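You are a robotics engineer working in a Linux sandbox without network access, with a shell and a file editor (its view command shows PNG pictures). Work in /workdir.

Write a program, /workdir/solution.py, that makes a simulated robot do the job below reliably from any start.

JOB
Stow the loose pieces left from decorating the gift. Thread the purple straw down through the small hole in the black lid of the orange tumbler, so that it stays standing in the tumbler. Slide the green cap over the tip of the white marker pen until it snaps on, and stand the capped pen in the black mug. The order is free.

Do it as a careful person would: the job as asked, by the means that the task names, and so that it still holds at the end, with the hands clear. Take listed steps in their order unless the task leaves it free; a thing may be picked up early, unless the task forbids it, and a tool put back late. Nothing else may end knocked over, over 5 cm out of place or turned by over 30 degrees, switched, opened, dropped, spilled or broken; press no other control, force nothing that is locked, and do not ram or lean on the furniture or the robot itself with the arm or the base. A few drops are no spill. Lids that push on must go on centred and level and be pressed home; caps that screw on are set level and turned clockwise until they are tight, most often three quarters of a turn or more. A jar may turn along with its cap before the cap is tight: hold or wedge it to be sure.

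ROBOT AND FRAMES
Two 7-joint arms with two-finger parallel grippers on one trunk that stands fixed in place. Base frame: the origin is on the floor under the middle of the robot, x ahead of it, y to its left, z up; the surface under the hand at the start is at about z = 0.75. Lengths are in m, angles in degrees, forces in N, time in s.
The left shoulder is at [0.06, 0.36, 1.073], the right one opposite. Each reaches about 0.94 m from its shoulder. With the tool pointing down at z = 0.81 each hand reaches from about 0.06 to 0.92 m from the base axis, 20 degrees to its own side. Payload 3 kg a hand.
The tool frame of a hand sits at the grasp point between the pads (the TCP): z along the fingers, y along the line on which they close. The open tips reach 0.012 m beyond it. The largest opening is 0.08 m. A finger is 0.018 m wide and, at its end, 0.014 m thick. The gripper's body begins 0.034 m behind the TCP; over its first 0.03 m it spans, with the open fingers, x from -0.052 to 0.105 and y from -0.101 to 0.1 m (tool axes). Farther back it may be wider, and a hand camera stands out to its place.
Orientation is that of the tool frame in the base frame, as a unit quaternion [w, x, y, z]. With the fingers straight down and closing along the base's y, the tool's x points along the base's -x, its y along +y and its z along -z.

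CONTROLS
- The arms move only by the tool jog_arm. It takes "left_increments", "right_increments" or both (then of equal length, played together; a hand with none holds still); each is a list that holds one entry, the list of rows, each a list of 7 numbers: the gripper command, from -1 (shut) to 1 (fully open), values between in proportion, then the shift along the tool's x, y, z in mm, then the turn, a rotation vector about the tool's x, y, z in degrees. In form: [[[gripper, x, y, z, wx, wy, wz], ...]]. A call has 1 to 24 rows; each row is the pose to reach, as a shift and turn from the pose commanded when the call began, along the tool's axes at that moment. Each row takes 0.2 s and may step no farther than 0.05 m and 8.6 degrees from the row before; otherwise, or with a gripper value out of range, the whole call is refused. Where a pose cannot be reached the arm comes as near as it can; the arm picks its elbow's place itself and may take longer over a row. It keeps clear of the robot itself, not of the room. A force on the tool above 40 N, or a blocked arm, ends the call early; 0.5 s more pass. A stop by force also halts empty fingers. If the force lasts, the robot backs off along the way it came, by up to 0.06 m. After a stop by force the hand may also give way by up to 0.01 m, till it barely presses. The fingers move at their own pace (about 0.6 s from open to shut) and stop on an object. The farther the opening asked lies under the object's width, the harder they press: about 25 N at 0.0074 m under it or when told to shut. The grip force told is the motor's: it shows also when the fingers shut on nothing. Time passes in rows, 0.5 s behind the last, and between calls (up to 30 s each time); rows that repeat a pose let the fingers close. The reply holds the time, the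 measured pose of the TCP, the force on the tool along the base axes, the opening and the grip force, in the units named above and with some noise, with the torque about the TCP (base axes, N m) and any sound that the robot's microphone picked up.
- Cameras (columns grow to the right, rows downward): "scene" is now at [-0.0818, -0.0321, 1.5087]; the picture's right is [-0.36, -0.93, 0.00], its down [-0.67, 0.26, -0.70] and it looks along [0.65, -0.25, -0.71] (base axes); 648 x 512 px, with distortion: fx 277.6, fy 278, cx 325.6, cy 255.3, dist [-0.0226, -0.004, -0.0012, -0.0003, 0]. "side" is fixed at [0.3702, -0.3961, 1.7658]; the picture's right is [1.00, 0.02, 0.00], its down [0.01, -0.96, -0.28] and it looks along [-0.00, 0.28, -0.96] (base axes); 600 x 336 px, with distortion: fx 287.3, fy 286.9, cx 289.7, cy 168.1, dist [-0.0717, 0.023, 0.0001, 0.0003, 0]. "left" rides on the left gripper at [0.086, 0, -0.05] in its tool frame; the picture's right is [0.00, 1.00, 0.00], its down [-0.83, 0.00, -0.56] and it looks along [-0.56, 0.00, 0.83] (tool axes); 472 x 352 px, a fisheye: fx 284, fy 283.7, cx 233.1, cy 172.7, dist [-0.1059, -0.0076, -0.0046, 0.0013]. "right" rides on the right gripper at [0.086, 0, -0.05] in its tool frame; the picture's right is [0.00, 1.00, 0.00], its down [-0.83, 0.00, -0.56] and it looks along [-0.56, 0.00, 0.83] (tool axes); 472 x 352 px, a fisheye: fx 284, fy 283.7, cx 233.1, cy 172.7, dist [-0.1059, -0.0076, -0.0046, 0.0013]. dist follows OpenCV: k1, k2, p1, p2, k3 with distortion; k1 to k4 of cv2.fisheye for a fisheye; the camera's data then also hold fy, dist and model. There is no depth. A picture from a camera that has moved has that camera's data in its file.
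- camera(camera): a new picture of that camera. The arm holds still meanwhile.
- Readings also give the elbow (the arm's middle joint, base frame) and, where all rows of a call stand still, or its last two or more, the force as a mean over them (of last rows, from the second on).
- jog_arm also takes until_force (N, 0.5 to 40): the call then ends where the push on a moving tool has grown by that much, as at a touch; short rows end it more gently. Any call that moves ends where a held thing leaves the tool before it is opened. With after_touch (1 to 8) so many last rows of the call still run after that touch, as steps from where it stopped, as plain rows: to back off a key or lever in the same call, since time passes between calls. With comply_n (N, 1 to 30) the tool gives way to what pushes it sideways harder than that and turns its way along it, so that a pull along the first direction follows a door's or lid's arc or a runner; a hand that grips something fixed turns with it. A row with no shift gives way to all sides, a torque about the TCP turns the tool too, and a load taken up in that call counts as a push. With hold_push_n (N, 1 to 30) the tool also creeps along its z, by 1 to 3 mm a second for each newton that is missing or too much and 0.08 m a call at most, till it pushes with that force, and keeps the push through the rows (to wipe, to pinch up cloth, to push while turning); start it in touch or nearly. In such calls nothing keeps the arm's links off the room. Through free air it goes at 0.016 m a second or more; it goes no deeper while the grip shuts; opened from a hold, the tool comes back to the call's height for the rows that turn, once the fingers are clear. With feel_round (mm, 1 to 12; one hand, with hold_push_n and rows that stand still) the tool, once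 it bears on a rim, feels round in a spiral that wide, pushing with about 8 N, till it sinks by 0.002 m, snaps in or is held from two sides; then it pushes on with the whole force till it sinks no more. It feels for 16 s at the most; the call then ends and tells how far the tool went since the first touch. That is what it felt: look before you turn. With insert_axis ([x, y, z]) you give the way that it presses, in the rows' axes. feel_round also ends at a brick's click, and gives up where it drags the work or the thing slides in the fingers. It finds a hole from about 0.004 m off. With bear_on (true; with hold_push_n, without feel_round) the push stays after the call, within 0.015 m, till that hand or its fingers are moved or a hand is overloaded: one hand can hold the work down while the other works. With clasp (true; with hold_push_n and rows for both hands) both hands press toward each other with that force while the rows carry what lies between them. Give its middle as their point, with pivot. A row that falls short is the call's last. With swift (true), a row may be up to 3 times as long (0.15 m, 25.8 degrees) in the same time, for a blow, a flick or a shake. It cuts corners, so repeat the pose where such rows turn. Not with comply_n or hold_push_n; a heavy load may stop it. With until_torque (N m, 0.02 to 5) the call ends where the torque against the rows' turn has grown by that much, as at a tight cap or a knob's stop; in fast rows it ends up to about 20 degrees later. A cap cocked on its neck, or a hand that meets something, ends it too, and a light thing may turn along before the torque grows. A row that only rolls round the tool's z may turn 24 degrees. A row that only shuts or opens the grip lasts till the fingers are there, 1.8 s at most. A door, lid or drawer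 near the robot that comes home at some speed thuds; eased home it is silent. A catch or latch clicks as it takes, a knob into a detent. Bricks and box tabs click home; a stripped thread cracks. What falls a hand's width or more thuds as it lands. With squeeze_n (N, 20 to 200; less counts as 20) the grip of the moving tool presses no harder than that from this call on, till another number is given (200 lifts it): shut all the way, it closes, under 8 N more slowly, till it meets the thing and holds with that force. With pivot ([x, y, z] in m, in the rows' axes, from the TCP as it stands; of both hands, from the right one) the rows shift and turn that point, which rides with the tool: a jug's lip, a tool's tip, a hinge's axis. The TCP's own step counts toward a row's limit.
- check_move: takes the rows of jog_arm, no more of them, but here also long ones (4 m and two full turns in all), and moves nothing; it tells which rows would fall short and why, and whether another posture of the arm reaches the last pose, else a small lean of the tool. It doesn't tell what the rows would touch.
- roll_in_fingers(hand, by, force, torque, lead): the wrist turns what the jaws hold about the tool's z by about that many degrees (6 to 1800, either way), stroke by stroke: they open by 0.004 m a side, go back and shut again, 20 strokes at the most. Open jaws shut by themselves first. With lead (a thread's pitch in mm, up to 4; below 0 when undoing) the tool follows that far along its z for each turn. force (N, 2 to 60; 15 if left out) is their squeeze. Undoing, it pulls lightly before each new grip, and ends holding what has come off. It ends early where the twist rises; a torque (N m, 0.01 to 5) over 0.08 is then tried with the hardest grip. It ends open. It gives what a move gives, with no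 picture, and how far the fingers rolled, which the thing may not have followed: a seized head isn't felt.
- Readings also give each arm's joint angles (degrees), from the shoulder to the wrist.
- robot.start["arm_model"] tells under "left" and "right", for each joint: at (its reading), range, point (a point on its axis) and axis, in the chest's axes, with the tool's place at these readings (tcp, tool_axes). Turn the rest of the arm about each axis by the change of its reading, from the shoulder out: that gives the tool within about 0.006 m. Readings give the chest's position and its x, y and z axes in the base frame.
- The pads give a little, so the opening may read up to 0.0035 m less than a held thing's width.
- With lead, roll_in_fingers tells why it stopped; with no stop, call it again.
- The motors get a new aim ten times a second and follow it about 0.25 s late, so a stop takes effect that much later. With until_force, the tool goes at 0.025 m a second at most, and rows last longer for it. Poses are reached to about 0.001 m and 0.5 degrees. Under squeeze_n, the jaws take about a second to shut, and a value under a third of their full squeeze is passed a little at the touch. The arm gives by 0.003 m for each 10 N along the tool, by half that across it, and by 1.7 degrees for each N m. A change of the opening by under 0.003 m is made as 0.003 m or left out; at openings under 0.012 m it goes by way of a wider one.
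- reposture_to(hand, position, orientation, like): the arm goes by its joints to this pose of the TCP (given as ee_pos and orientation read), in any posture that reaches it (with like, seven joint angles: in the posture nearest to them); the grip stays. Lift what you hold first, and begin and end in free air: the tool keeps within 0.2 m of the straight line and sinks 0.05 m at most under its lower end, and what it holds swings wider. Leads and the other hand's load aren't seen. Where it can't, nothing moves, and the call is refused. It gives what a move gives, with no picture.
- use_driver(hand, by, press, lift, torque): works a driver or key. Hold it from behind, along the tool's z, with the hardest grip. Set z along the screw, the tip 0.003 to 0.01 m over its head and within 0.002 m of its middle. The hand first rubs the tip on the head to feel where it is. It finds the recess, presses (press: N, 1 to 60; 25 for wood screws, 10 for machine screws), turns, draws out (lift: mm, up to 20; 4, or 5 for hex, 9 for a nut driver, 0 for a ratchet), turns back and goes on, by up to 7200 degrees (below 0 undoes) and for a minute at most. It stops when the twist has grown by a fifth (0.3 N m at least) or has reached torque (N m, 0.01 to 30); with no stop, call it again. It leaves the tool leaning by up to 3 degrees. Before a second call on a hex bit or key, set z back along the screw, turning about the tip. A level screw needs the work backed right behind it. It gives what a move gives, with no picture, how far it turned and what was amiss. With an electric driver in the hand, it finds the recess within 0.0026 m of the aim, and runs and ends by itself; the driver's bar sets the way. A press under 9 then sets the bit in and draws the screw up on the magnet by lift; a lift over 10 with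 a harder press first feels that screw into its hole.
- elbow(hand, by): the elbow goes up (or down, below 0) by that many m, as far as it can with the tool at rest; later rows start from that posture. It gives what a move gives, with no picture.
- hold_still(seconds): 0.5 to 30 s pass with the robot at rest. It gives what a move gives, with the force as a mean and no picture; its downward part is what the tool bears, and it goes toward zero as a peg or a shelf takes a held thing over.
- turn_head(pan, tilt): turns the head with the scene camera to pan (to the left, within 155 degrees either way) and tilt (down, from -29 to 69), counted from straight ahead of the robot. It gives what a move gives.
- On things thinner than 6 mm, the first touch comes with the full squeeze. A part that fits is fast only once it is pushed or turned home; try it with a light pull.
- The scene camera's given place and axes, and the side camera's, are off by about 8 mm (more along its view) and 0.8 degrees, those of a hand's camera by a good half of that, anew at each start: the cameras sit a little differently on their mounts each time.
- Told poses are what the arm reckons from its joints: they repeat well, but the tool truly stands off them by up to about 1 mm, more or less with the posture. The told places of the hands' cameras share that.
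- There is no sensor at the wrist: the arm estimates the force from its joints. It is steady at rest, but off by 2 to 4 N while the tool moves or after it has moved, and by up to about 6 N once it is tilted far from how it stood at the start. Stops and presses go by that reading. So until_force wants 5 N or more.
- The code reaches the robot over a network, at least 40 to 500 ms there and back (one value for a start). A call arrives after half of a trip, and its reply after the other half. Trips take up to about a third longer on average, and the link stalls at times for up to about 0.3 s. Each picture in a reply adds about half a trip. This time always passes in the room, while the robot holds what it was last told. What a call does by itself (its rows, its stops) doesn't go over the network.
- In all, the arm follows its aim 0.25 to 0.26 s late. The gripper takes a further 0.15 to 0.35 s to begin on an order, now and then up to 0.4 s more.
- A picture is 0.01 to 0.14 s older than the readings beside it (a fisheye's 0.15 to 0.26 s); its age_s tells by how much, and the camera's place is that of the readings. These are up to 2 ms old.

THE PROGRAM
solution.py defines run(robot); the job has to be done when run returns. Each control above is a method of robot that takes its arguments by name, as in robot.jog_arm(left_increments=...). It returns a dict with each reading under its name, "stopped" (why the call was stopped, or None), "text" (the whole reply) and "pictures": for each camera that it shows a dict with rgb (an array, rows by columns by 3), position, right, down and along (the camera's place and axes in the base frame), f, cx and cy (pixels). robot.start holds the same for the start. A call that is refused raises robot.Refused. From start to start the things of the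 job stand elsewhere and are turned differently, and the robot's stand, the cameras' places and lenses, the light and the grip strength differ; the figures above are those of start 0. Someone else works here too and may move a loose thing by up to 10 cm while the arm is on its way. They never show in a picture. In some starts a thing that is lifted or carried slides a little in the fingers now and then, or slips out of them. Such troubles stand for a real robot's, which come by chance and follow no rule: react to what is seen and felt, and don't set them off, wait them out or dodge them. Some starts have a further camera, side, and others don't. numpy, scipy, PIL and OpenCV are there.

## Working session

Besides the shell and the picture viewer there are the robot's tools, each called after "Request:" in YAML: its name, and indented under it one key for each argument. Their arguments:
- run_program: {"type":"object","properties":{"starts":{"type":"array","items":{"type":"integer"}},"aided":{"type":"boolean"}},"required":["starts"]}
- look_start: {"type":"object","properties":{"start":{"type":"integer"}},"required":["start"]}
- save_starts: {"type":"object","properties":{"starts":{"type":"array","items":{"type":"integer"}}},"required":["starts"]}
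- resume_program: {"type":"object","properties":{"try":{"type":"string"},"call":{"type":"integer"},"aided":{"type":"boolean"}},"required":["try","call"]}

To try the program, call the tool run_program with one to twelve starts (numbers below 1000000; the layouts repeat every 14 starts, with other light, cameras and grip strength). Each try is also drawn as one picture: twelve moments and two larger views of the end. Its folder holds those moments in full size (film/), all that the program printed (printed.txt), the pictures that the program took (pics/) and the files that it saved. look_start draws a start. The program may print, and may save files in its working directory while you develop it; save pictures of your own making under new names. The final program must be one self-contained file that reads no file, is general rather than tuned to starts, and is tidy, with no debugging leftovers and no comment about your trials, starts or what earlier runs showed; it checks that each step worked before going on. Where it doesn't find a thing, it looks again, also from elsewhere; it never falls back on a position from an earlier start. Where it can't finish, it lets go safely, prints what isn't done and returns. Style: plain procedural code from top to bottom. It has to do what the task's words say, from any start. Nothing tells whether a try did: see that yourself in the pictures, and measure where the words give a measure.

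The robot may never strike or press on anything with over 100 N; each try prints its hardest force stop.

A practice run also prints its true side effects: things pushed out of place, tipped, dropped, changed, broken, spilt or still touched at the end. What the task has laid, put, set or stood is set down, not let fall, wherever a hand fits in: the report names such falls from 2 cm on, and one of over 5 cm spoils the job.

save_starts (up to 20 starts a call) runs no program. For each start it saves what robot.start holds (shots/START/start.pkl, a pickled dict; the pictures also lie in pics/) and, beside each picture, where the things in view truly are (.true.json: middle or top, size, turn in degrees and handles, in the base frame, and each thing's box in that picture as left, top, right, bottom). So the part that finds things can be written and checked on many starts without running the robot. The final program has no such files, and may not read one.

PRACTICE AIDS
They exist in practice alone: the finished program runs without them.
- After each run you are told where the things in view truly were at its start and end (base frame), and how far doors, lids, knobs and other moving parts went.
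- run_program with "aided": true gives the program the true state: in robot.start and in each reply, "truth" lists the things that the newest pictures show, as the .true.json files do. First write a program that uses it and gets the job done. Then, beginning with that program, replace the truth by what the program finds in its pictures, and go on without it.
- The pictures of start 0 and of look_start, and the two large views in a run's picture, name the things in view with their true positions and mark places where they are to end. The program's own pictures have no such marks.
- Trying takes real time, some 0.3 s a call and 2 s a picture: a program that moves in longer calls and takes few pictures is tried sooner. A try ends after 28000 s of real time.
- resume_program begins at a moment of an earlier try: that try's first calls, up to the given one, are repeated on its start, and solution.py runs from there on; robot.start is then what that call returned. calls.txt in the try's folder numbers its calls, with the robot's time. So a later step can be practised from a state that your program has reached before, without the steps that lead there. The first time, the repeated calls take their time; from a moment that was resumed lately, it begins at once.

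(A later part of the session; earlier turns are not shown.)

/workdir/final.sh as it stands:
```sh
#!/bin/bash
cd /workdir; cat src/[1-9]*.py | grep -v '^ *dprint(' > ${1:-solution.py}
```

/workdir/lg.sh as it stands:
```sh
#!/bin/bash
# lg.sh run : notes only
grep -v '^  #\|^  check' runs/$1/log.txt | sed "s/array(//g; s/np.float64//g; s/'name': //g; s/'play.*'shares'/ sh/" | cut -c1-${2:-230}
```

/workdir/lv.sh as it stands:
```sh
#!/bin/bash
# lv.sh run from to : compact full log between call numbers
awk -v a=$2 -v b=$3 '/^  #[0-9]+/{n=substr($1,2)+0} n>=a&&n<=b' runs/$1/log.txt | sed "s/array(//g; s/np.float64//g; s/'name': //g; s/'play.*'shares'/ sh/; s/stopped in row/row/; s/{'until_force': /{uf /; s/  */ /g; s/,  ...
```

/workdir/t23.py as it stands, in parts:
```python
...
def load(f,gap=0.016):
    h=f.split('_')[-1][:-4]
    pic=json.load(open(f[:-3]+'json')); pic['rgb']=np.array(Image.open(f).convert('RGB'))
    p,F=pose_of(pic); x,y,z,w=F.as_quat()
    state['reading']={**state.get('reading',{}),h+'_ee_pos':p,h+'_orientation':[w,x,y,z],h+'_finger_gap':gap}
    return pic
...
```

```bash
cd /workdir && sed -n 140,155p runs/030_start1/log.txt | cut -c1-260; python3 - <<'E'
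import pickle
c=pickle.load(open('runs/030_start1/calls.pkl','rb'))
n=0
for name,kw,r in c[1:]:
    if name!='check_move': n+=1
    if name=='jog_arm' and n in(120,121): print(n,kw.get('right_increments')[0][-1],r['text'])
E
grep -l "stops so far" runs/*/log.txt
```

```text
  #111 236.3 r 3 [0.4285, 0.1454, 0.9802] F [-0.7, 2.1, -1.7] gap 0.0398 [  90   15  -39  124   86   33 -107]  
  #112 238.5 r 7 [0.4288, 0.0962, 1.0297] F [0.5, 0.7, -2.1] gap 0.0398 [  90    2  -41  131   72   30 -100]  
  #113 242.3 r 15 [0.451, -0.42, 0.9894] F [-0.1, -0.5, -1.1] gap 0.0398 [ 20 -22 -29 152 -14  48   2]  
  #114 244.8 l 8 [0.4516, 0.4199, 0.9904] F [0.9, 0.8, 0.5] gap 0.0167 [-14 -20   6 153   3  47 -11]  
  #115 246.6 r 5 [0.4372, -0.3862, 0.9982] F [-0.6, -1.4, 0.3] gap 0.0398 [ 24 -10 -27 138  -6  76   1]  
  #116 camera right idx 122 [('traw', [0.337, -0.282, 0.754], 67.0, 0), (' pen', [0.441, -0.391, 0.758], -120.0, 90), (' cap', [0.452, 0.42, 0.975], 72.0, 1)]
  check every row is in reach
grasp pen right 6 14 [ 0.462  -0.405   0.7631] 149.50714764337926 0.0 [3.4 4.2 1.5 2.3 0.4 1.2 0.  0.8 0.4 1.2 1.5 2.3 3.4 4.2]
  #117 250.3 r 7 [0.4616, -0.4049, 0.9902] F [-1.3, -2.1, 1.3] gap 0.0356 [ 19 -20 -26 151 -12  48  33]  
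  #118 252.5 r 7 [0.4612, -0.4047, 0.8472] F [-1.3, 0.2, 0.4] gap 0.0356 [ 22   4 -28 156   6  21  20]  
  #119 camera right idx 126 [('traw', [0.337, -0.282, 0.754], 67.0, 0), (' pen', [0.441, -0.391, 0.758], -120.0, 90), (' cap', [0.452, 0.42, 0.975], 72.0, 1)]
closer [-0.0002  0.0017  0.0001] [0.9592]
  #120 254.3 r 2 [0.4611, -0.4035, 0.8375] F [-0.4, 0.3, -0.8] gap 0.0356 [ 22   6 -26 155   9  19  18]  
  #121 258.4 r 16 [0.4611, -0.4037, 0.7625] F [-1.5, 1.1, 2.1] gap 0.0356 [ 10  21 -11 152  28   9   4] {'until_force': 7} {'stopped': 'stopped in row 16 (right hand): the force on the tool passed', 'stops so far': '1, the hardest at 40 N'}
  #122 260.2 r 3 [0.4611, -0.4036, 0.7626] F [-0.5, 0.4, -0.3] gap 0.0155 [ 10  21 -11 152  28   9   4]  {'stops so far': '1, the hardest at 40 N'}
  #123 263.2 r 11 [0.4608, -0.403, 0.9898] F [0.3, -0.7, 1.5] gap 0.0155 [ 19 -20 -25 151 -11  48  33]  {'stops so far': '1, the hardest at 40 N'}
120 [-0.10000000000000009, 1.0445909037071595, 1.189893895304029, 10.000000000000009, 0.0, 0.0, 0.27558349742949845] clock: 254.3
left_ee_pos: [0.4517, 0.4199, 0.9903]
left_orientation: [0.001, 0.0, 1.0, -0.001]
left_wrist_force: [0.7, 0.6, 0.3]
left_ft_torque: [0.01, 0.23, 0.12]
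left_finger_gap: 0.0167
left_grip_force: 43.6
left_joint angles: [-14.2, -19.8, 5.6, 152.7, 2.8, 47.0, -10.9]
left_elbow: [0.0329, 0.3451, 1.3978]
right_ee_pos: [0.4611, -0.4035, 0.8375]
right_orientation: [0.0, 0.265, 0.964, 0.002]
right_wrist_force: [-0.4, 0.3, -0.8]
right_ft_torque: [-0.04, -0.05, 0.03]
right_finger_gap: 0.0356
right_grip_force: 0.1
right_joint angles: [21.9, 6.0, -26.4, 155.4, 8.7, 19.4, 18.2]
right_elbow: [0.172, -0.3541, 1.3799]
right joints allow a turn about the tool's z of: [140.0, -230.0]
chest position: [0.0001, -0.0002, 1.0729]
chest axes: [[1.0, 0.0, 0.0], [0.0, 1.0, 0.0], [0.0, 0.0, 1.0]]
head pan, tilt: [-10.8, 64.2]
121 [-0.10000000000000009, 0.0, 0.0, 74.99999999999996, 0.0, 0.0, 0.0] clock: 258.4
left_ee_pos: [0.4518, 0.4198, 0.9903]
left_orientation: [0.001, 0.0, 1.0, -0.001]
left_wrist_force: [1.9, 0.6, 0.6]
left_ft_torque: [0.05, 0.25, 0.06]
left_finger_gap: 0.0167
left_grip_force: 44.4
left_joint angles: [-14.2, -19.8, 5.6, 152.7, 2.8, 47.0, -10.9]
left_elbow: [0.0329, 0.3451, 1.3978]
right_ee_pos: [0.4611, -0.4037, 0.7625]
right_orientation: [0.0, 0.265, 0.964, 0.002]
right_wrist_force: [-1.5, 1.1, 2.1]
right_ft_torque: [-0.05, 0.02, -0.2]
right_finger_gap: 0.0356
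right_grip_force: 0.1
right_joint angles: [10.5, 21.2, -10.7, 151.5, 28.0, 8.6, 3.5]
right_elbow: [0.249, -0.3401, 1.3379]
right joints allow a turn about the tool's z of: [140.0, -280.0]
chest position: [0.0002, -0.0002, 1.0729]
chest axes: [[1.0, 0.0, -0.0001], [0.0, 1.0, 0.0], [0.0001, 0.0, 1.0]]
head pan, tilt: [-10.8, 64.2]
stops so far: 1, the hardest at 40 N
stopped in row 16 (right hand): the force on the tool passed its limit at 40 N (the readings are from after the stop); the commanded pose is now the measured one
runs/010_start0/log.txt
runs/010_start10/log.txt
runs/012_start10/log.txt
runs/012_start7/log.txt
runs/014_start7/log.txt
runs/016_start10/log.txt
runs/030_start1/log.txt
```

```bash
cd /workdir && python3 - <<'E'
import re,glob,numpy as np
rows=[]
for f in sorted(glob.glob('runs/0[12][0-9]_start*/log.txt')+glob.glob('runs/030_start*/log.txt')):
    prev=None
    for l in open(f):
        m=re.match(r"  #(\d+) ([\d.]+) ([lr]) (\d+) \[([^\]]*)\] F \[([^\]]*)\] gap (\S+) \[([^\]]*)\](.*)",l)
        if not m: continue
        p=np.array(eval(m[5])); F=np.array(eval(m[6])); J=np.array(m[8].split(),float); rest=m[9]
        if "'until_force': 7" in rest and p[2]<0.77 and prev is not None:
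            sh=np.array([0.06,0.36 if m[3]=='l' else -0.36])
            rows.append((np.linalg.norm(p[:2]-sh),J[5],np.abs(J-prev)[[0,2,4]].max(),p[2],F[2],'stopped' in rest,f.split('/')[1],m[1],J[3]))
        prev=J
rows.sort()
print(len(rows))
for r in rows[:70]: print("%.3f J6 %3d swing %3d z %.4f Fz %.1f %s %s #%s J4 %d"%r)
print([ (round(r[0],2),r[6],r[7]) for r in rows if r[5]])
E
```

```text
284
0.298 J6  32 swing  15 z 0.7661 Fz 1.0 False 016_start5 #73 J4 159
0.318 J6  -2 swing  47 z 0.7632 Fz 1.9 False 027_start8 #565 J4 167
0.319 J6  -1 swing  25 z 0.7642 Fz 3.4 False 017_start7 #74 J4 166
0.319 J6  -1 swing  25 z 0.7640 Fz 3.0 False 017_start7 #174 J4 166
0.320 J6  -1 swing  38 z 0.7633 Fz 1.3 False 030_start12 #68 J4 165
0.324 J6   1 swing  17 z 0.7693 Fz 0.9 False 010_start1 #74 J4 166
0.324 J6   0 swing   2 z 0.7628 Fz 0.6 True 010_start1 #75 J4 166
0.326 J6  -1 swing   1 z 0.7621 Fz 2.0 True 010_start9 #78 J4 165
0.326 J6   0 swing  14 z 0.7698 Fz -0.2 False 010_start9 #77 J4 166
0.327 J6  -1 swing   7 z 0.7625 Fz -0.8 True 010_start0 #78 J4 165
0.332 J6   1 swing  30 z 0.7636 Fz -0.2 False 017_start7 #273 J4 164
0.342 J6   1 swing  16 z 0.7633 Fz 1.8 False 030_start5 #93 J4 163
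0.344 J6   3 swing  47 z 0.7631 Fz 1.9 False 016_start1 #60 J4 160
0.350 J6  11 swing  84 z 0.7633 Fz 1.1 True 030_start6 #118 J4 156
0.351 J6  12 swing  72 z 0.7631 Fz 0.9 False 018_start13 #52 J4 156
0.351 J6  12 swing  38 z 0.7642 Fz -0.8 False 017_start1 #133 J4 156
0.351 J6   2 swing   8 z 0.7632 Fz 1.3 False 018_start13 #74 J4 162
0.352 J6  10 swing  34 z 0.7639 Fz 1.5 False 017_start5 #172 J4 157
0.354 J6  11 swing  36 z 0.7645 Fz -0.1 False 030_start5 #215 J4 156
0.354 J6   4 swing  57 z 0.7648 Fz -1.4 False 015_start41 #101 J4 160
0.354 J6   7 swing  54 z 0.7645 Fz 2.0 False 016_start3 #162 J4 154
0.354 J6  10 swing  58 z 0.7649 Fz 3.0 False 016_start3 #197 J4 154
0.355 J6   7 swing  53 z 0.7639 Fz 2.0 False 015_start31 #83 J4 154
0.355 J6   3 swing   2 z 0.7625 Fz -0.8 True 010_start4 #137 J4 160
0.355 J6  12 swing  36 z 0.7645 Fz 0.9 False 015_start33 #151 J4 156
0.355 J6   3 swing  30 z 0.7628 Fz 0.4 False 017_start7 #129 J4 160
0.355 J6  23 swing  57 z 0.7635 Fz 1.2 False 030_start1 #196 J4 153
0.357 J6  -8 swing   6 z 0.7687 Fz 0.9 False 010_start4 #152 J4 163
0.357 J6   2 swing   4 z 0.7631 Fz 1.1 False 029_start9 #77 J4 161
0.357 J6  -9 swing   1 z 0.7631 Fz 2.2 True 010_start4 #153 J4 163
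0.358 J6   3 swing   4 z 0.7644 Fz -0.1 False 017_start7 #225 J4 160
0.359 J6  14 swing   9 z 0.7666 Fz 0.0 False 012_start7 #223 J4 156
0.360 J6  14 swing   2 z 0.7636 Fz -0.8 True 010_start7 #88 J4 156
0.361 J6  14 swing   1 z 0.7634 Fz 0.4 True 012_start7 #224 J4 156
0.361 J6   3 swing  60 z 0.7649 Fz -1.4 False 017_start10 #209 J4 153
0.361 J6  14 swing  10 z 0.7647 Fz -0.2 False 017_start7 #326 J4 156
0.361 J6  14 swing   1 z 0.7655 Fz -0.8 False 012_start7 #162 J4 156
0.361 J6  13 swing   0 z 0.7632 Fz 3.9 False 012_start7 #163 J4 156
0.362 J6  -6 swing   2 z 0.7635 Fz -0.2 True 010_start10 #74 J4 158
0.362 J6  -6 swing  21 z 0.7640 Fz 0.6 False 015_start38 #105 J4 160
0.362 J6  13 swing   0 z 0.7634 Fz 0.5 True 012_start7 #190 J4 156
0.362 J6  14 swing   7 z 0.7658 Fz -0.1 False 012_start7 #189 J4 156
0.362 J6  -4 swing  20 z 0.7693 Fz 0.2 False 010_start10 #73 J4 159
0.362 J6  12 swing  74 z 0.7635 Fz -1.2 False 018_start7 #58 J4 154
0.363 J6   7 swing  45 z 0.7632 Fz 0.3 False 017_start7 #245 J4 157
0.363 J6   0 swing  60 z 0.7635 Fz 0.5 False 026_start45678 #270 J4 153
0.364 J6   9 swing   6 z 0.7657 Fz 0.3 False 012_start4 #258 J4 157
0.364 J6   9 swing   0 z 0.7634 Fz 1.8 True 012_start4 #259 J4 157
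0.365 J6   3 swing  16 z 0.7630 Fz -1.0 False 015_start41 #91 J4 159
0.366 J6  39 swing  12 z 0.7662 Fz -0.2 False 016_start12 #74 J4 148
0.366 J6   4 swing  22 z 0.7637 Fz -0.3 False 030_start12 #73 J4 159
0.367 J6   6 swing  42 z 0.7639 Fz -0.3 False 017_start7 #230 J4 157
0.368 J6  16 swing  93 z 0.7642 Fz 1.2 False 016_start3 #99 J4 153
0.369 J6   6 swing   2 z 0.7625 Fz 3.1 False 012_start7 #107 J4 156
0.369 J6  39 swing  20 z 0.7664 Fz -1.1 False 012_start7 #74 J4 151
0.369 J6   7 swing  31 z 0.7666 Fz 0.5 False 012_start7 #106 J4 157
0.370 J6  39 swing   1 z 0.7624 Fz 1.4 False 012_start7 #75 J4 150
0.371 J6   4 swing  15 z 0.7635 Fz 1.6 False 026_start45678 #109 J4 158
0.373 J6   4 swing   6 z 0.7627 Fz 0.5 False 015_start41 #86 J4 158
0.379 J6   6 swing   2 z 0.7632 Fz 0.4 True 010_start9 #94 J4 155
0.379 J6   7 swing  13 z 0.7694 Fz 1.2 False 010_start9 #93 J4 155
0.383 J6   6 swing   5 z 0.7637 Fz 2.3 False 017_start7 #169 J4 156
0.384 J6   6 swing   8 z 0.7632 Fz 0.1 False 028_start2 #45 J4 156
0.389 J6   6 swing   4 z 0.7639 Fz 0.4 False 016_start3 #93 J4 155
0.389 J6   6 swing   4 z 0.7641 Fz 3.1 False 017_start7 #69 J4 155
0.390 J6  16 swing  18 z 0.7640 Fz 0.1 False 015_start36 #86 J4 151
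0.390 J6  15 swing  14 z 0.7642 Fz 1.4 False 018_start8 #152 J4 151
0.392 J6  13 swing   3 z 0.7632 Fz 1.2 False 027_start8 #453 J4 152
0.393 J6  15 swing   0 z 0.7635 Fz 0.7 True 012_start4 #187 J4 151
0.394 J6  15 swing  12 z 0.7657 Fz -0.1 False 012_start4 #186 J4 151
[(np.float64(0.32), '010_start1', '75'), (np.float64(0.33), '010_start9', '78'), (np.float64(0.33), '010_start0', '78'), (np.float64(0.35), '030_start6', '118'), (np.float64(0.35), '010_start4', '137'), (np.float64(0.36), '010_start4', '153'), (np.float64(0.36), '010_start7', '88'), (np.float64(0.36), '012_start7', '224'), (np.float64(0.36), '010_start10', '74'), (np.float64(0.36), '012_start7', '190'), (np.float64(0.36), '012_start4', '259'), (np.float64(0.38), '010_start9', '94'), (np.float64(0.39), '012_start4', '187'), (np.float64(0.4), '030_start1', '121'), (np.float64(0.4), '010_start9', '84'), (np.float64(0.42), '010_start6', '85'), (np.float64(0.43), '010_start0', '94'), (np.float64(0.43), '010_start0', '84'), (np.float64(0.44), '010_start4', '143'), (np.float64(0.45), '012_start2', '181'), (np.float64(0.55), '010_start1', '81'), (np.float64(0.56), '010_start2', '55'), (np.float64(0.58), '010_start0', '27'), (np.float64(0.59), '010_start1', '91'), (np.float64(0.59), '010_start7', '27'), (np.float64(0.62), '010_start1', '27'), (np.float64(0.63), '010_start10', '28'), (np.float64(0.64), '010_start6', '27'), (np.float64(0.64), '010_start4', '27'), (np.float64(0.64), '010_start2', '28'), (np.float64(0.67), '010_start9', '27'), (np.float64(0.71), '010_start10', '35'), (np.float64(0.73), '015_start30', '94'), (np.float64(0.75), '017_start1', '123'), (np.float64(0.75), '017_start5', '162'), (np.float64(0.75), '030_start1', '185'), (np.float64(0.76), '010_start2', '35')]
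```

```bash
cd /workdir && ./lg.sh 030_start6 170 | grep -v "^sight\|^held\|^mouth\|^$" | head -60; ./lv.sh 030_start6 60 125 150 | grep -v "^sight\|^held\|camera" | head -70
```

```text
*** CASE cap2
grasp cap left 14 24 [0.3658 0.2584 0.788 ] -149.99999999999997 1.1285937946836213 [36.9 50.6 50.2 36.4  6.4  9.9 40.3 35.  35.  38.2  7.1  6.2  5.   4.   1.1  1.3  4.5  
closer [ 0.0004  0.0002 -0.    ] [0.9348]
grasp pen right 6 14 [0.3491 0.2049 0.7631] 90.80439207680959 1.0 [ 3.4  4.2  1.6  2.4 13.7 15.5  1.   1.8  1.3  5.1  6.5  7.3  4.   7.8]
closer [ 0.0007  0.0009 -0.0001] [0.9589]
*** LET GO left [0.3905 0.3313 1.0848]
Setback: the cap slipped out
grasp cap left 12 7 [0.424  0.2951 0.7661] 49.341697899113576 32.24140991273526 [86.  84.8 86.2 87.9 90.2 92.2 95.6]
closer [ 0.0013  0.0033 -0.    ] [0.9783]
grasp cap left 142 7 [0.4253 0.2983 0.7661] 49.53971687700093 32.24101860214704 [60.2 57.8 56.8 58.5 61.4 65.8 71.6]
closer [-0.0002 -0.     -0.0001] [0.9783]
Setback: something is in the way to the cap
grasp cap left 14 7 [0.4238 0.2952 0.7661] 65.44648414892235 31.044631425419553 [86.5 85.4 86.3 87.3 89.6 91.5 95.4]
closer [ 0.0008  0.0028 -0.0001] [0.9565]
Setback: there is no room for the hand
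grasp cap left 14 7 [0.4237 0.2949 0.7661] 65.16898062317068 31.28042835802458 [86.  84.7 86.  87.4 89.2 91.5 95.2]
closer [ 0.0009  0.0031 -0.    ] [0.9783]
Setback: there is no room for the hand
lay {'pen', 'origin': [-0.0354,  0.0002,  0.0043]), 'axis': [ 1.    , -0.0008,  0.0001])} [ 0.411  -0.35    0.7631] -149.99999999999997 1.575756258554323
grasp cap left 14 7 [0.4239 0.2952 0.7661] 65.69661301413757 31.906377639477554 [86.3 85.4 86.3 88.2 89.7 91.5 95.4]
closer [ 0.0011  0.0031 -0.    ] [0.9783]
grasp cap right 282 7 [0.425  0.2982 0.7661] 33.825441984956484 34.2282301430141 [59.6 56.8 56.6 58.1 60.  64.9 70.6]
closer [ 0.0005 -0.0008 -0.0001] [0.9783]
Setback: something is in the way to the cap
grasp cap left 14 7 [0.4239 0.295  0.7661] 65.81642762896692 31.481347981638578 [86.2 85.2 85.8 87.7 89.4 91.8 95.6]
closer [ 0.0013  0.0028 -0.    ] [0.8696]
grasp cap right 280 7 [0.4254 0.2977 0.7661] 18.589814011735257 38.77260884123896 [59.8 57.6 57.3 57.8 60.9 65.  71.3]
closer [ 0.0008 -0.0004 -0.    ] [0.9783]
Setback: something is in the way to the cap
grasp cap left 14 7 [0.424  0.2951 0.7661] 65.74838019775078 30.802102451969468 [85.6 84.8 86.5 88.4 89.5 91.8 94.5]
closer [ 0.0011  0.0027 -0.    ] [0.9348]
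grasp cap left 144 7 [0.4252 0.2977 0.7661] 66.53046266433793 35.82261298114619 [58.9 56.8 55.7 57.6 59.7 64.6 70.3]
closer [-0.0006 -0.0001 -0.0001] [0.9565]
Setback: something is in the way to the cap
Setback: there is no room for the hand
Setback: there is no room for the hand
grasp cap left 14 7 [0.4239 0.2952 0.7661] 65.3103707333492 39.86844559446222 [85.2 84.7 85.1 87.4 88.6 91.5 93.6]
closer [ 0.0012  0.0027 -0.    ] [0.9783]
Setback: there is no room for the hand
Setback: there is no room for the hand
grasp cap left 14 7 [0.424  0.2951 0.7661] 65.43952798848039 39.8628642265008 [85.4 84.9 85.2 86.9 88.8 91.5 93.4]
closer [ 0.0011  0.003  -0.    ] [0.9783]
Setback: there is no room for the hand
Not done: the capped pen is not in the mug
grasp straw right 1 2 [ 0.4547 -0.221   0.7641] 34.70587220281695 5.304672696600636 [31.   5.3]
closer [ 0.0003  0.0009 -0.    ] [1.]
straw seen [0.6875]
straw seen [0.6875]
straw [ 0.3972 -0.0007  0.9541] [ 0.005  -0.0075  1.    ] [0.6875 0.6875] lid [0.3988 0.0003 0.9265] [0.8215 0.9444] 0.9293190646502707
straw seen [0.7961]
straw seen [0.8125]
straw [ 0.3982 -0.0002  0.9343] [ 0.0059 -0.0068  1.    ] [0.8125 0.7812] lid [0.3986 0.0002 0.9265] [0.9583 0.8065] 0.9261777243680425
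tip [-0.0001 -0.      0.0041]
passes -4.747190623960536e-05 [-0.0003 -0.0005 -0.0001] [0.8184] [0.844]
passes -0.0006423038910459825 [-0.0003 -0.0004 -0.0001] [0.5938] [0.8368]
bottom [ 0.398  -0.0012  0.754 ] 0.7483270082268084
in tumbler [np.float32(0.7362725), np.float32(0.7264364)]
 #60 128.6 l 7 [0.424,0.2942,0.8509] F [1.0,0.4,0.0] gap 0.036 [-11 -1 26 160 -82 30 -39] 
closer [ 0.0013 0.0033 -0. ] [0.9783]
mouth [ 70.0513 86.5991 95.5663 109.6148]
 #62 131.6 l 7 [0.4234,0.2944,0.9903] F [1.0,0.8,-1.0] gap 0.036 [ 2 -30 18 165 -39 37 -82] 
 check every row is in reach
grasp cap left 142 7 [0.4253 0.2983 0.7661] 49.53971687700093 32.24101860214704 [60.2 57.8 56.8 58.5 61.4 65.8 71.6]
 #63 133.9 l 2 [0.4256,0.2982,0.9901] F [1.6,0.0,-0.5] gap 0.036 [ 1 -30 18 165 -40 36 -82] 
 #64 136.2 l 7 [0.4255,0.2982,0.8513] F [0.6,0.3,-1.0] gap 0.036 [-15 -1 29 160 -83 30 -39] 
closer [-0.0002 -0. -0.0001] [0.9783]
 #66 138.0 l 2 [0.4258,0.2967,0.8436] F [-1.6,-0.8,6.3] gap 0.0358 [-15 1 29 159 -86 30 -36] 
 #67 139.3 l 17 [0.4256,0.2975,0.843] F [0.3,0.6,-1.5] gap 0.036 [-15 1 29 159 -85 31 -37] {uf 7} {'stopped': 'row 2 (left hand): the force on the too

Setback: something is in the way to the cap
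 #68 hold_still {'seconds': 1} [127.2,45.2,-142.9,148.3,26.5,72.5,-33.3]
 #69 144.0 l 10 [0.4251,0.2975,1.0503] F [0.9,0.4,-1.5] gap 0.036 [ 6 -37 14 162 -32 46 -91] 
 #70 149.0 l 19 [0.4095,0.4199,0.9909] F [-0.1,0.4,-0.9] gap 0.036 [-17 -28 8 160 5 49 -13] 
 #71 151.1 l 6 [0.4257,0.5006,1.1458] F [-0.3,1.6,0.1] gap 0.036 [-24 -19 5 126 -4 90 -19] 
 #73 153.4 r 4 [0.4262,-0.4997,1.1449] F [1.2,-2.4,-1.1] gap 0.0156 [ 114 26 -140 125 8 91 -32] 
 #75 156.6 l 9 [0.4271,0.1996,1.1454] F [-0.2,1.1,-1.1] gap 0.036 [-10 -20 27 124 13 91 12] 
 #77 159.8 r 9 [0.426,-0.1995,1.1448] F [0.0,-2.1,-1.2] gap 0.0156 [ 129 38 -124 122 30 100 -6] 
 #79 166.0 r 7 [0.409,-0.4197,1.0891] F [-0.5,-1.3,0.3] gap 0.0156 [ 126 46 -142 148 27 73 -34] 
 #80 168.4 l 6 [0.4296,0.3044,0.9987] F [-0.7,1.4,-2.1] gap 0.036 [-15 -11 21 139 6 76 3] 
 check every row is in reach
grasp cap left 14 7 [0.4238 0.2952 0.7661] 65.44648414892235 31.044631425419553 [86.5 85.4 86.3 87.3 89.6 91.5 95.4]
 #82 174.8 l 18 [0.4241,0.2951,0.9902] F [-0.5,0.0,-0.2] gap 0.036 [ -2 -26 25 160 -33 47 -71] 
 #83 177.0 l 7 [0.4237,0.2949,0.8517] F [1.1,0.8,-1.0] gap 0.036 [-13 1 31 157 -66 38 -37] 
closer [ 0.0008 0.0028 -0.0001] [0.9565]
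mouth [58.2578 71.7585 78.7328 94.0549]
 #85 179.9 l 7 [0.4235,0.2954,0.9907] F [0.7,1.1,-1.3] gap 0.036 [ -4 -27 26 160 -31 47 -72] 

Setback: there is no room for the hand
 #86 hold_still {'seconds': 1} [126.4,45.6,-142.4,148.2,27.1,73.0,-34.0]
 #87 183.9 l 4 [0.4235,0.2953,1.0496] F [0.5,0.4,-0.6] gap 0.036 [ 0 -33 23 156 -26 55 -79] 
 #88 188.5 l 17 [0.409,0.42,0.9898] F [-0.4,1.8,-1.1] gap 0.036 [-22 -29 13 159 8 49 -16] 
 #89 190.6 l 6 [0.4254,0.5001,1.1461] F [-0.2,0.9,-1.1] gap 0.036 [-28 -19 9 126 -3 90 -20] 
 #91 192.9 r 4 [0.4263,-0.5005,1.145] F [-0.1,-0.7,0.1] gap 0.0156 [ 113 26 -139 126 8 91 -32] 
 #93 196.1 l 9 [0.4268,0.1995,1.1454] F [-0.8,0.9,-0.9] gap 0.036 [-14 -21 30 124 14 92 11] 
 #95 199.3 r 9 [0.4264,-0.1994,1.1451] F [-1.1,-1.8,-1.2] gap 0.0156 [ 128 39 -123 122 30 101 -7] 
 #97 206.6 r 7 [0.4094,-0.4202,1.0895] F [0.6,0.4,0.7] gap 0.0156 [ 126 46 -142 148 28 73 -34] 
 #98 209.0 l 6 [0.4303,0.305,0.9989] F [-1.2,0.9,-0.4] gap 0.036 [-19 -11 25 139 7 76 2] 
 check every row is in reach
grasp cap left 14 7 [0.4237 0.2949 0.7661] 65.16898062317068 31.28042835802458 [86. 84.7 86. 87.4 89.2 91.5 95.2]
 #100 215.5 l 18 [0.4238,0.2949,0.9901] F [0.2,1.2,-0.6] gap 0.036 [ -7 -28 30 160 -29 46 -74] 
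 #101 217.7 l 7 [0.4243,0.2953,0.851] F [-0.1,-0.2,0.1] gap 0.036 [-22 1 40 157 -66 38 -37] 
closer [ 0.0009 0.0031 -0. ] [0.9783]
mouth [59.5974 74.0784 87.108 96.37 ]
 #103 220.5 l 7 [0.423,0.2947,0.9903] F [1.2,0.0,-0.3] gap 0.036 [ -8 -28 31 160 -28 45 -74] 

Setback: there is no room for the hand
 #104 hold_still {'seconds': 1} [125.7,45.8,-141.9,148.1,27.5,73.2,-34.4]
 #105 224.7 l 4 [0.4236,0.2947,1.05] F [0.2,0.1,-0.6] gap 0.036 [ -4 -34 27 156 -24 54 -82] 
 #106 229.2 l 17 [0.4093,0.4203,0.9904] F [-0.6,1.5,0.0] gap 0.036 [-26 -29 17 159 11 49 -18] 
 #107 231.4 l 6 [0.4256,0.5002,1.1458] F [-0.7,1.4,-0.7] gap 0.036 [-32 -20 12 126 -2 90 -20] 
 #109 233.6 r 4 [0.4255,-0.5002,1.1453] F [-1.1,-0.2,-1.0] gap 0.0156 [ 112 27 -138 125 8 91 -32] 
 #111 236.8 l 9 [0.4267,0.1998,1.145] F [0.0,2.4,-0.2] gap 0.036 [-20 -22 35 124 16 92 10] 
 #113 239.9 r 9 [0.4261,-0.1986,1.1445] F [0.2,-2.1,0.1] gap 0.0156 [ 127 40 -123 122 31 101 -7] 
 #115 248.0 l 8 [0.4088,0.4201,0.9905] F [-0.2,0.0,-1.1] gap 0.036 [-27 -29 18 159 12 49 -18] 
 check every row is in reach
lay {'pen','origin': [-0.0354,0.0002,0.0043]),'axis': [ 1. ,-0.0008,0.0001])} [ 0.411 -0.35 0.7631] -149.99999999999997 1.575756258554323
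 #116 250.4 r 6 [0.4106,-0.3503,1.1449] F [-0.7,1.2,-0.2] gap 0.0156 [ 133 49 -144 141 27 83 -54] 
 #117 253.6 r 12 [0.4104,-0.3502,0.8804] F [-0.3,-0.5,0.4] gap 0.0156 [ 123 22 -112 163 39 32 -56] 
 #118 259.7 r 24 [0.4095,-0.3501,0.7633] F [-0.2,-0.9,1.1] gap 0.0156 [ 44 21 -28 156 62 11 -74] {uf 7} {'stopped': 'row 24 (right hand): the force on
 #119 261.5 r 3 [0.4096,-0.3501,0.7633] F [-0.3,-0.6,0.9] gap 0.0356 [ 44 21 -28 156 62 11 -74] 
 #120 264.9 r 11 [0.409,-0.3503,0.9905] F [-0.1,-1.8,-0.2] gap 0.0356 [ 45 -39 -45 159 -33 56 -3] 
 #121 266.8 r 3 [0.4091,-0.3501,0.9904] F [-0.3,-2.1,-0.2] gap 0.0 [ 45 -39 -45 159 -33 56 -3] 
 #122 268.6 r 5 [0.4103,-0.4208,0.9901] F [0.2,-0.1,1.6] gap 0.04 [ 34 -38 -46 158 -32 55 15] 
 #123 reposture_to {'hand': 'right','position': [0.41,-0.42,0.99],'orientation': [-0.0,6.123233995736766e-17,1.0,0.0],'like': [0,-15,0,145,0,50,0]} [-
 #124 272.9 l 5 [0.4298,0.3047,0.9988] F [-0.9,1.6,-0.9] gap 0.036 [-23 -12 30 139 8 76 2] 
 check every row is in reach
grasp cap left 14 7 [0.4239 0.2952 0.7661] 65.69661301413757 31.906377639477554 [86.3 85.4 86.3 88.2 89.7 91.5 95.4]
```

View /workdir/runs/030_start6/film.png

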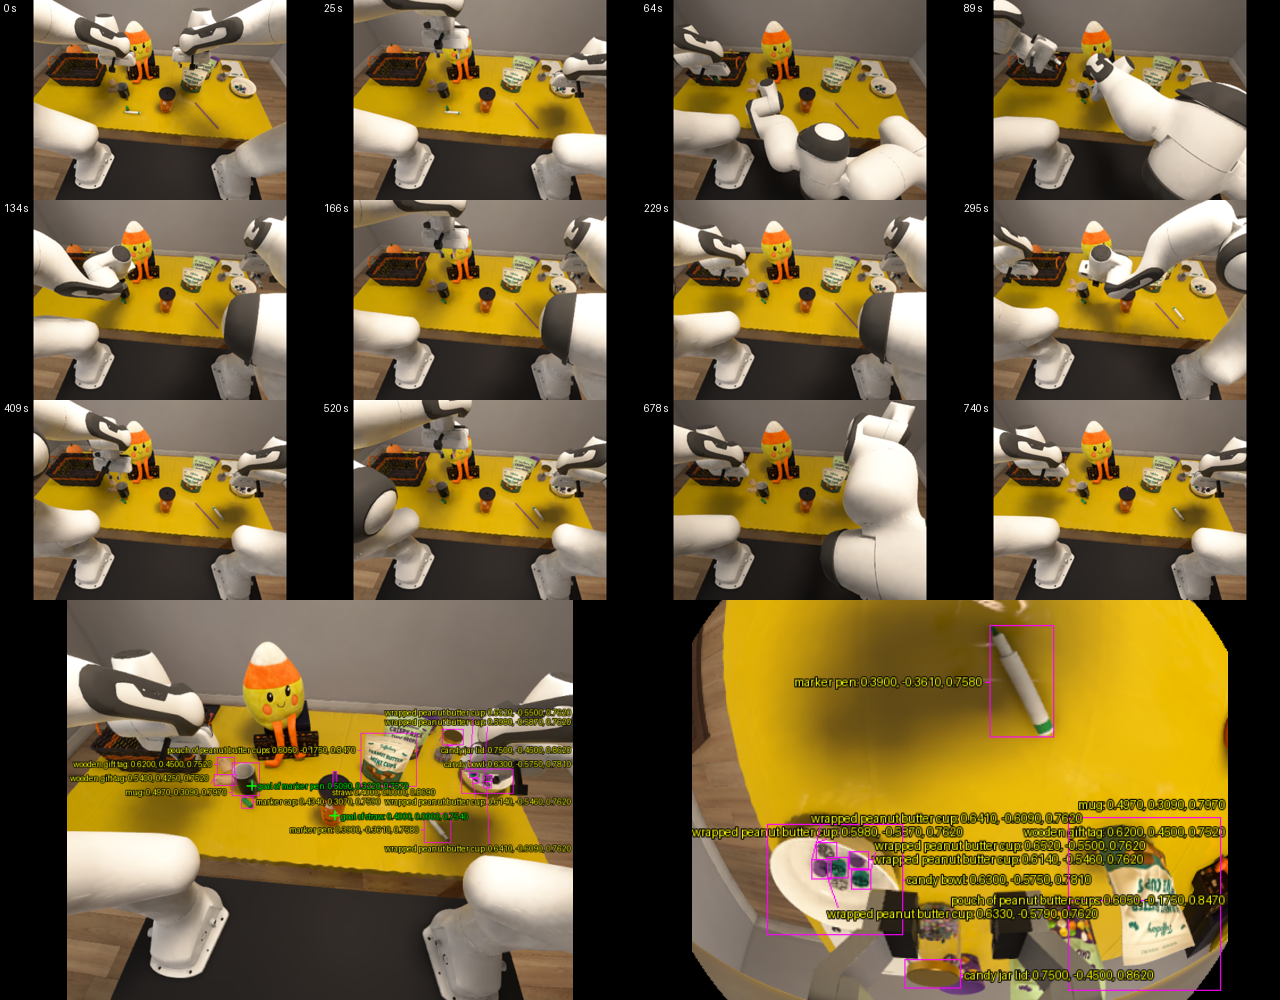

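```bash
cd /workdir && ./final.sh && cp solution.py final_031.py && rm -rf src_031 && cp -r src src_031 && awk 'length>120{print FILENAME": "FNR": "length}' solution.py; grep -n "dprint\|_tb\|pickle\|open(" solution.py; python3 -m pyflakes solution.py 2>/dev/null; python3 -c "import solution"; wc solution.py
```

```text
 1339  8041 64392 solution.py
```

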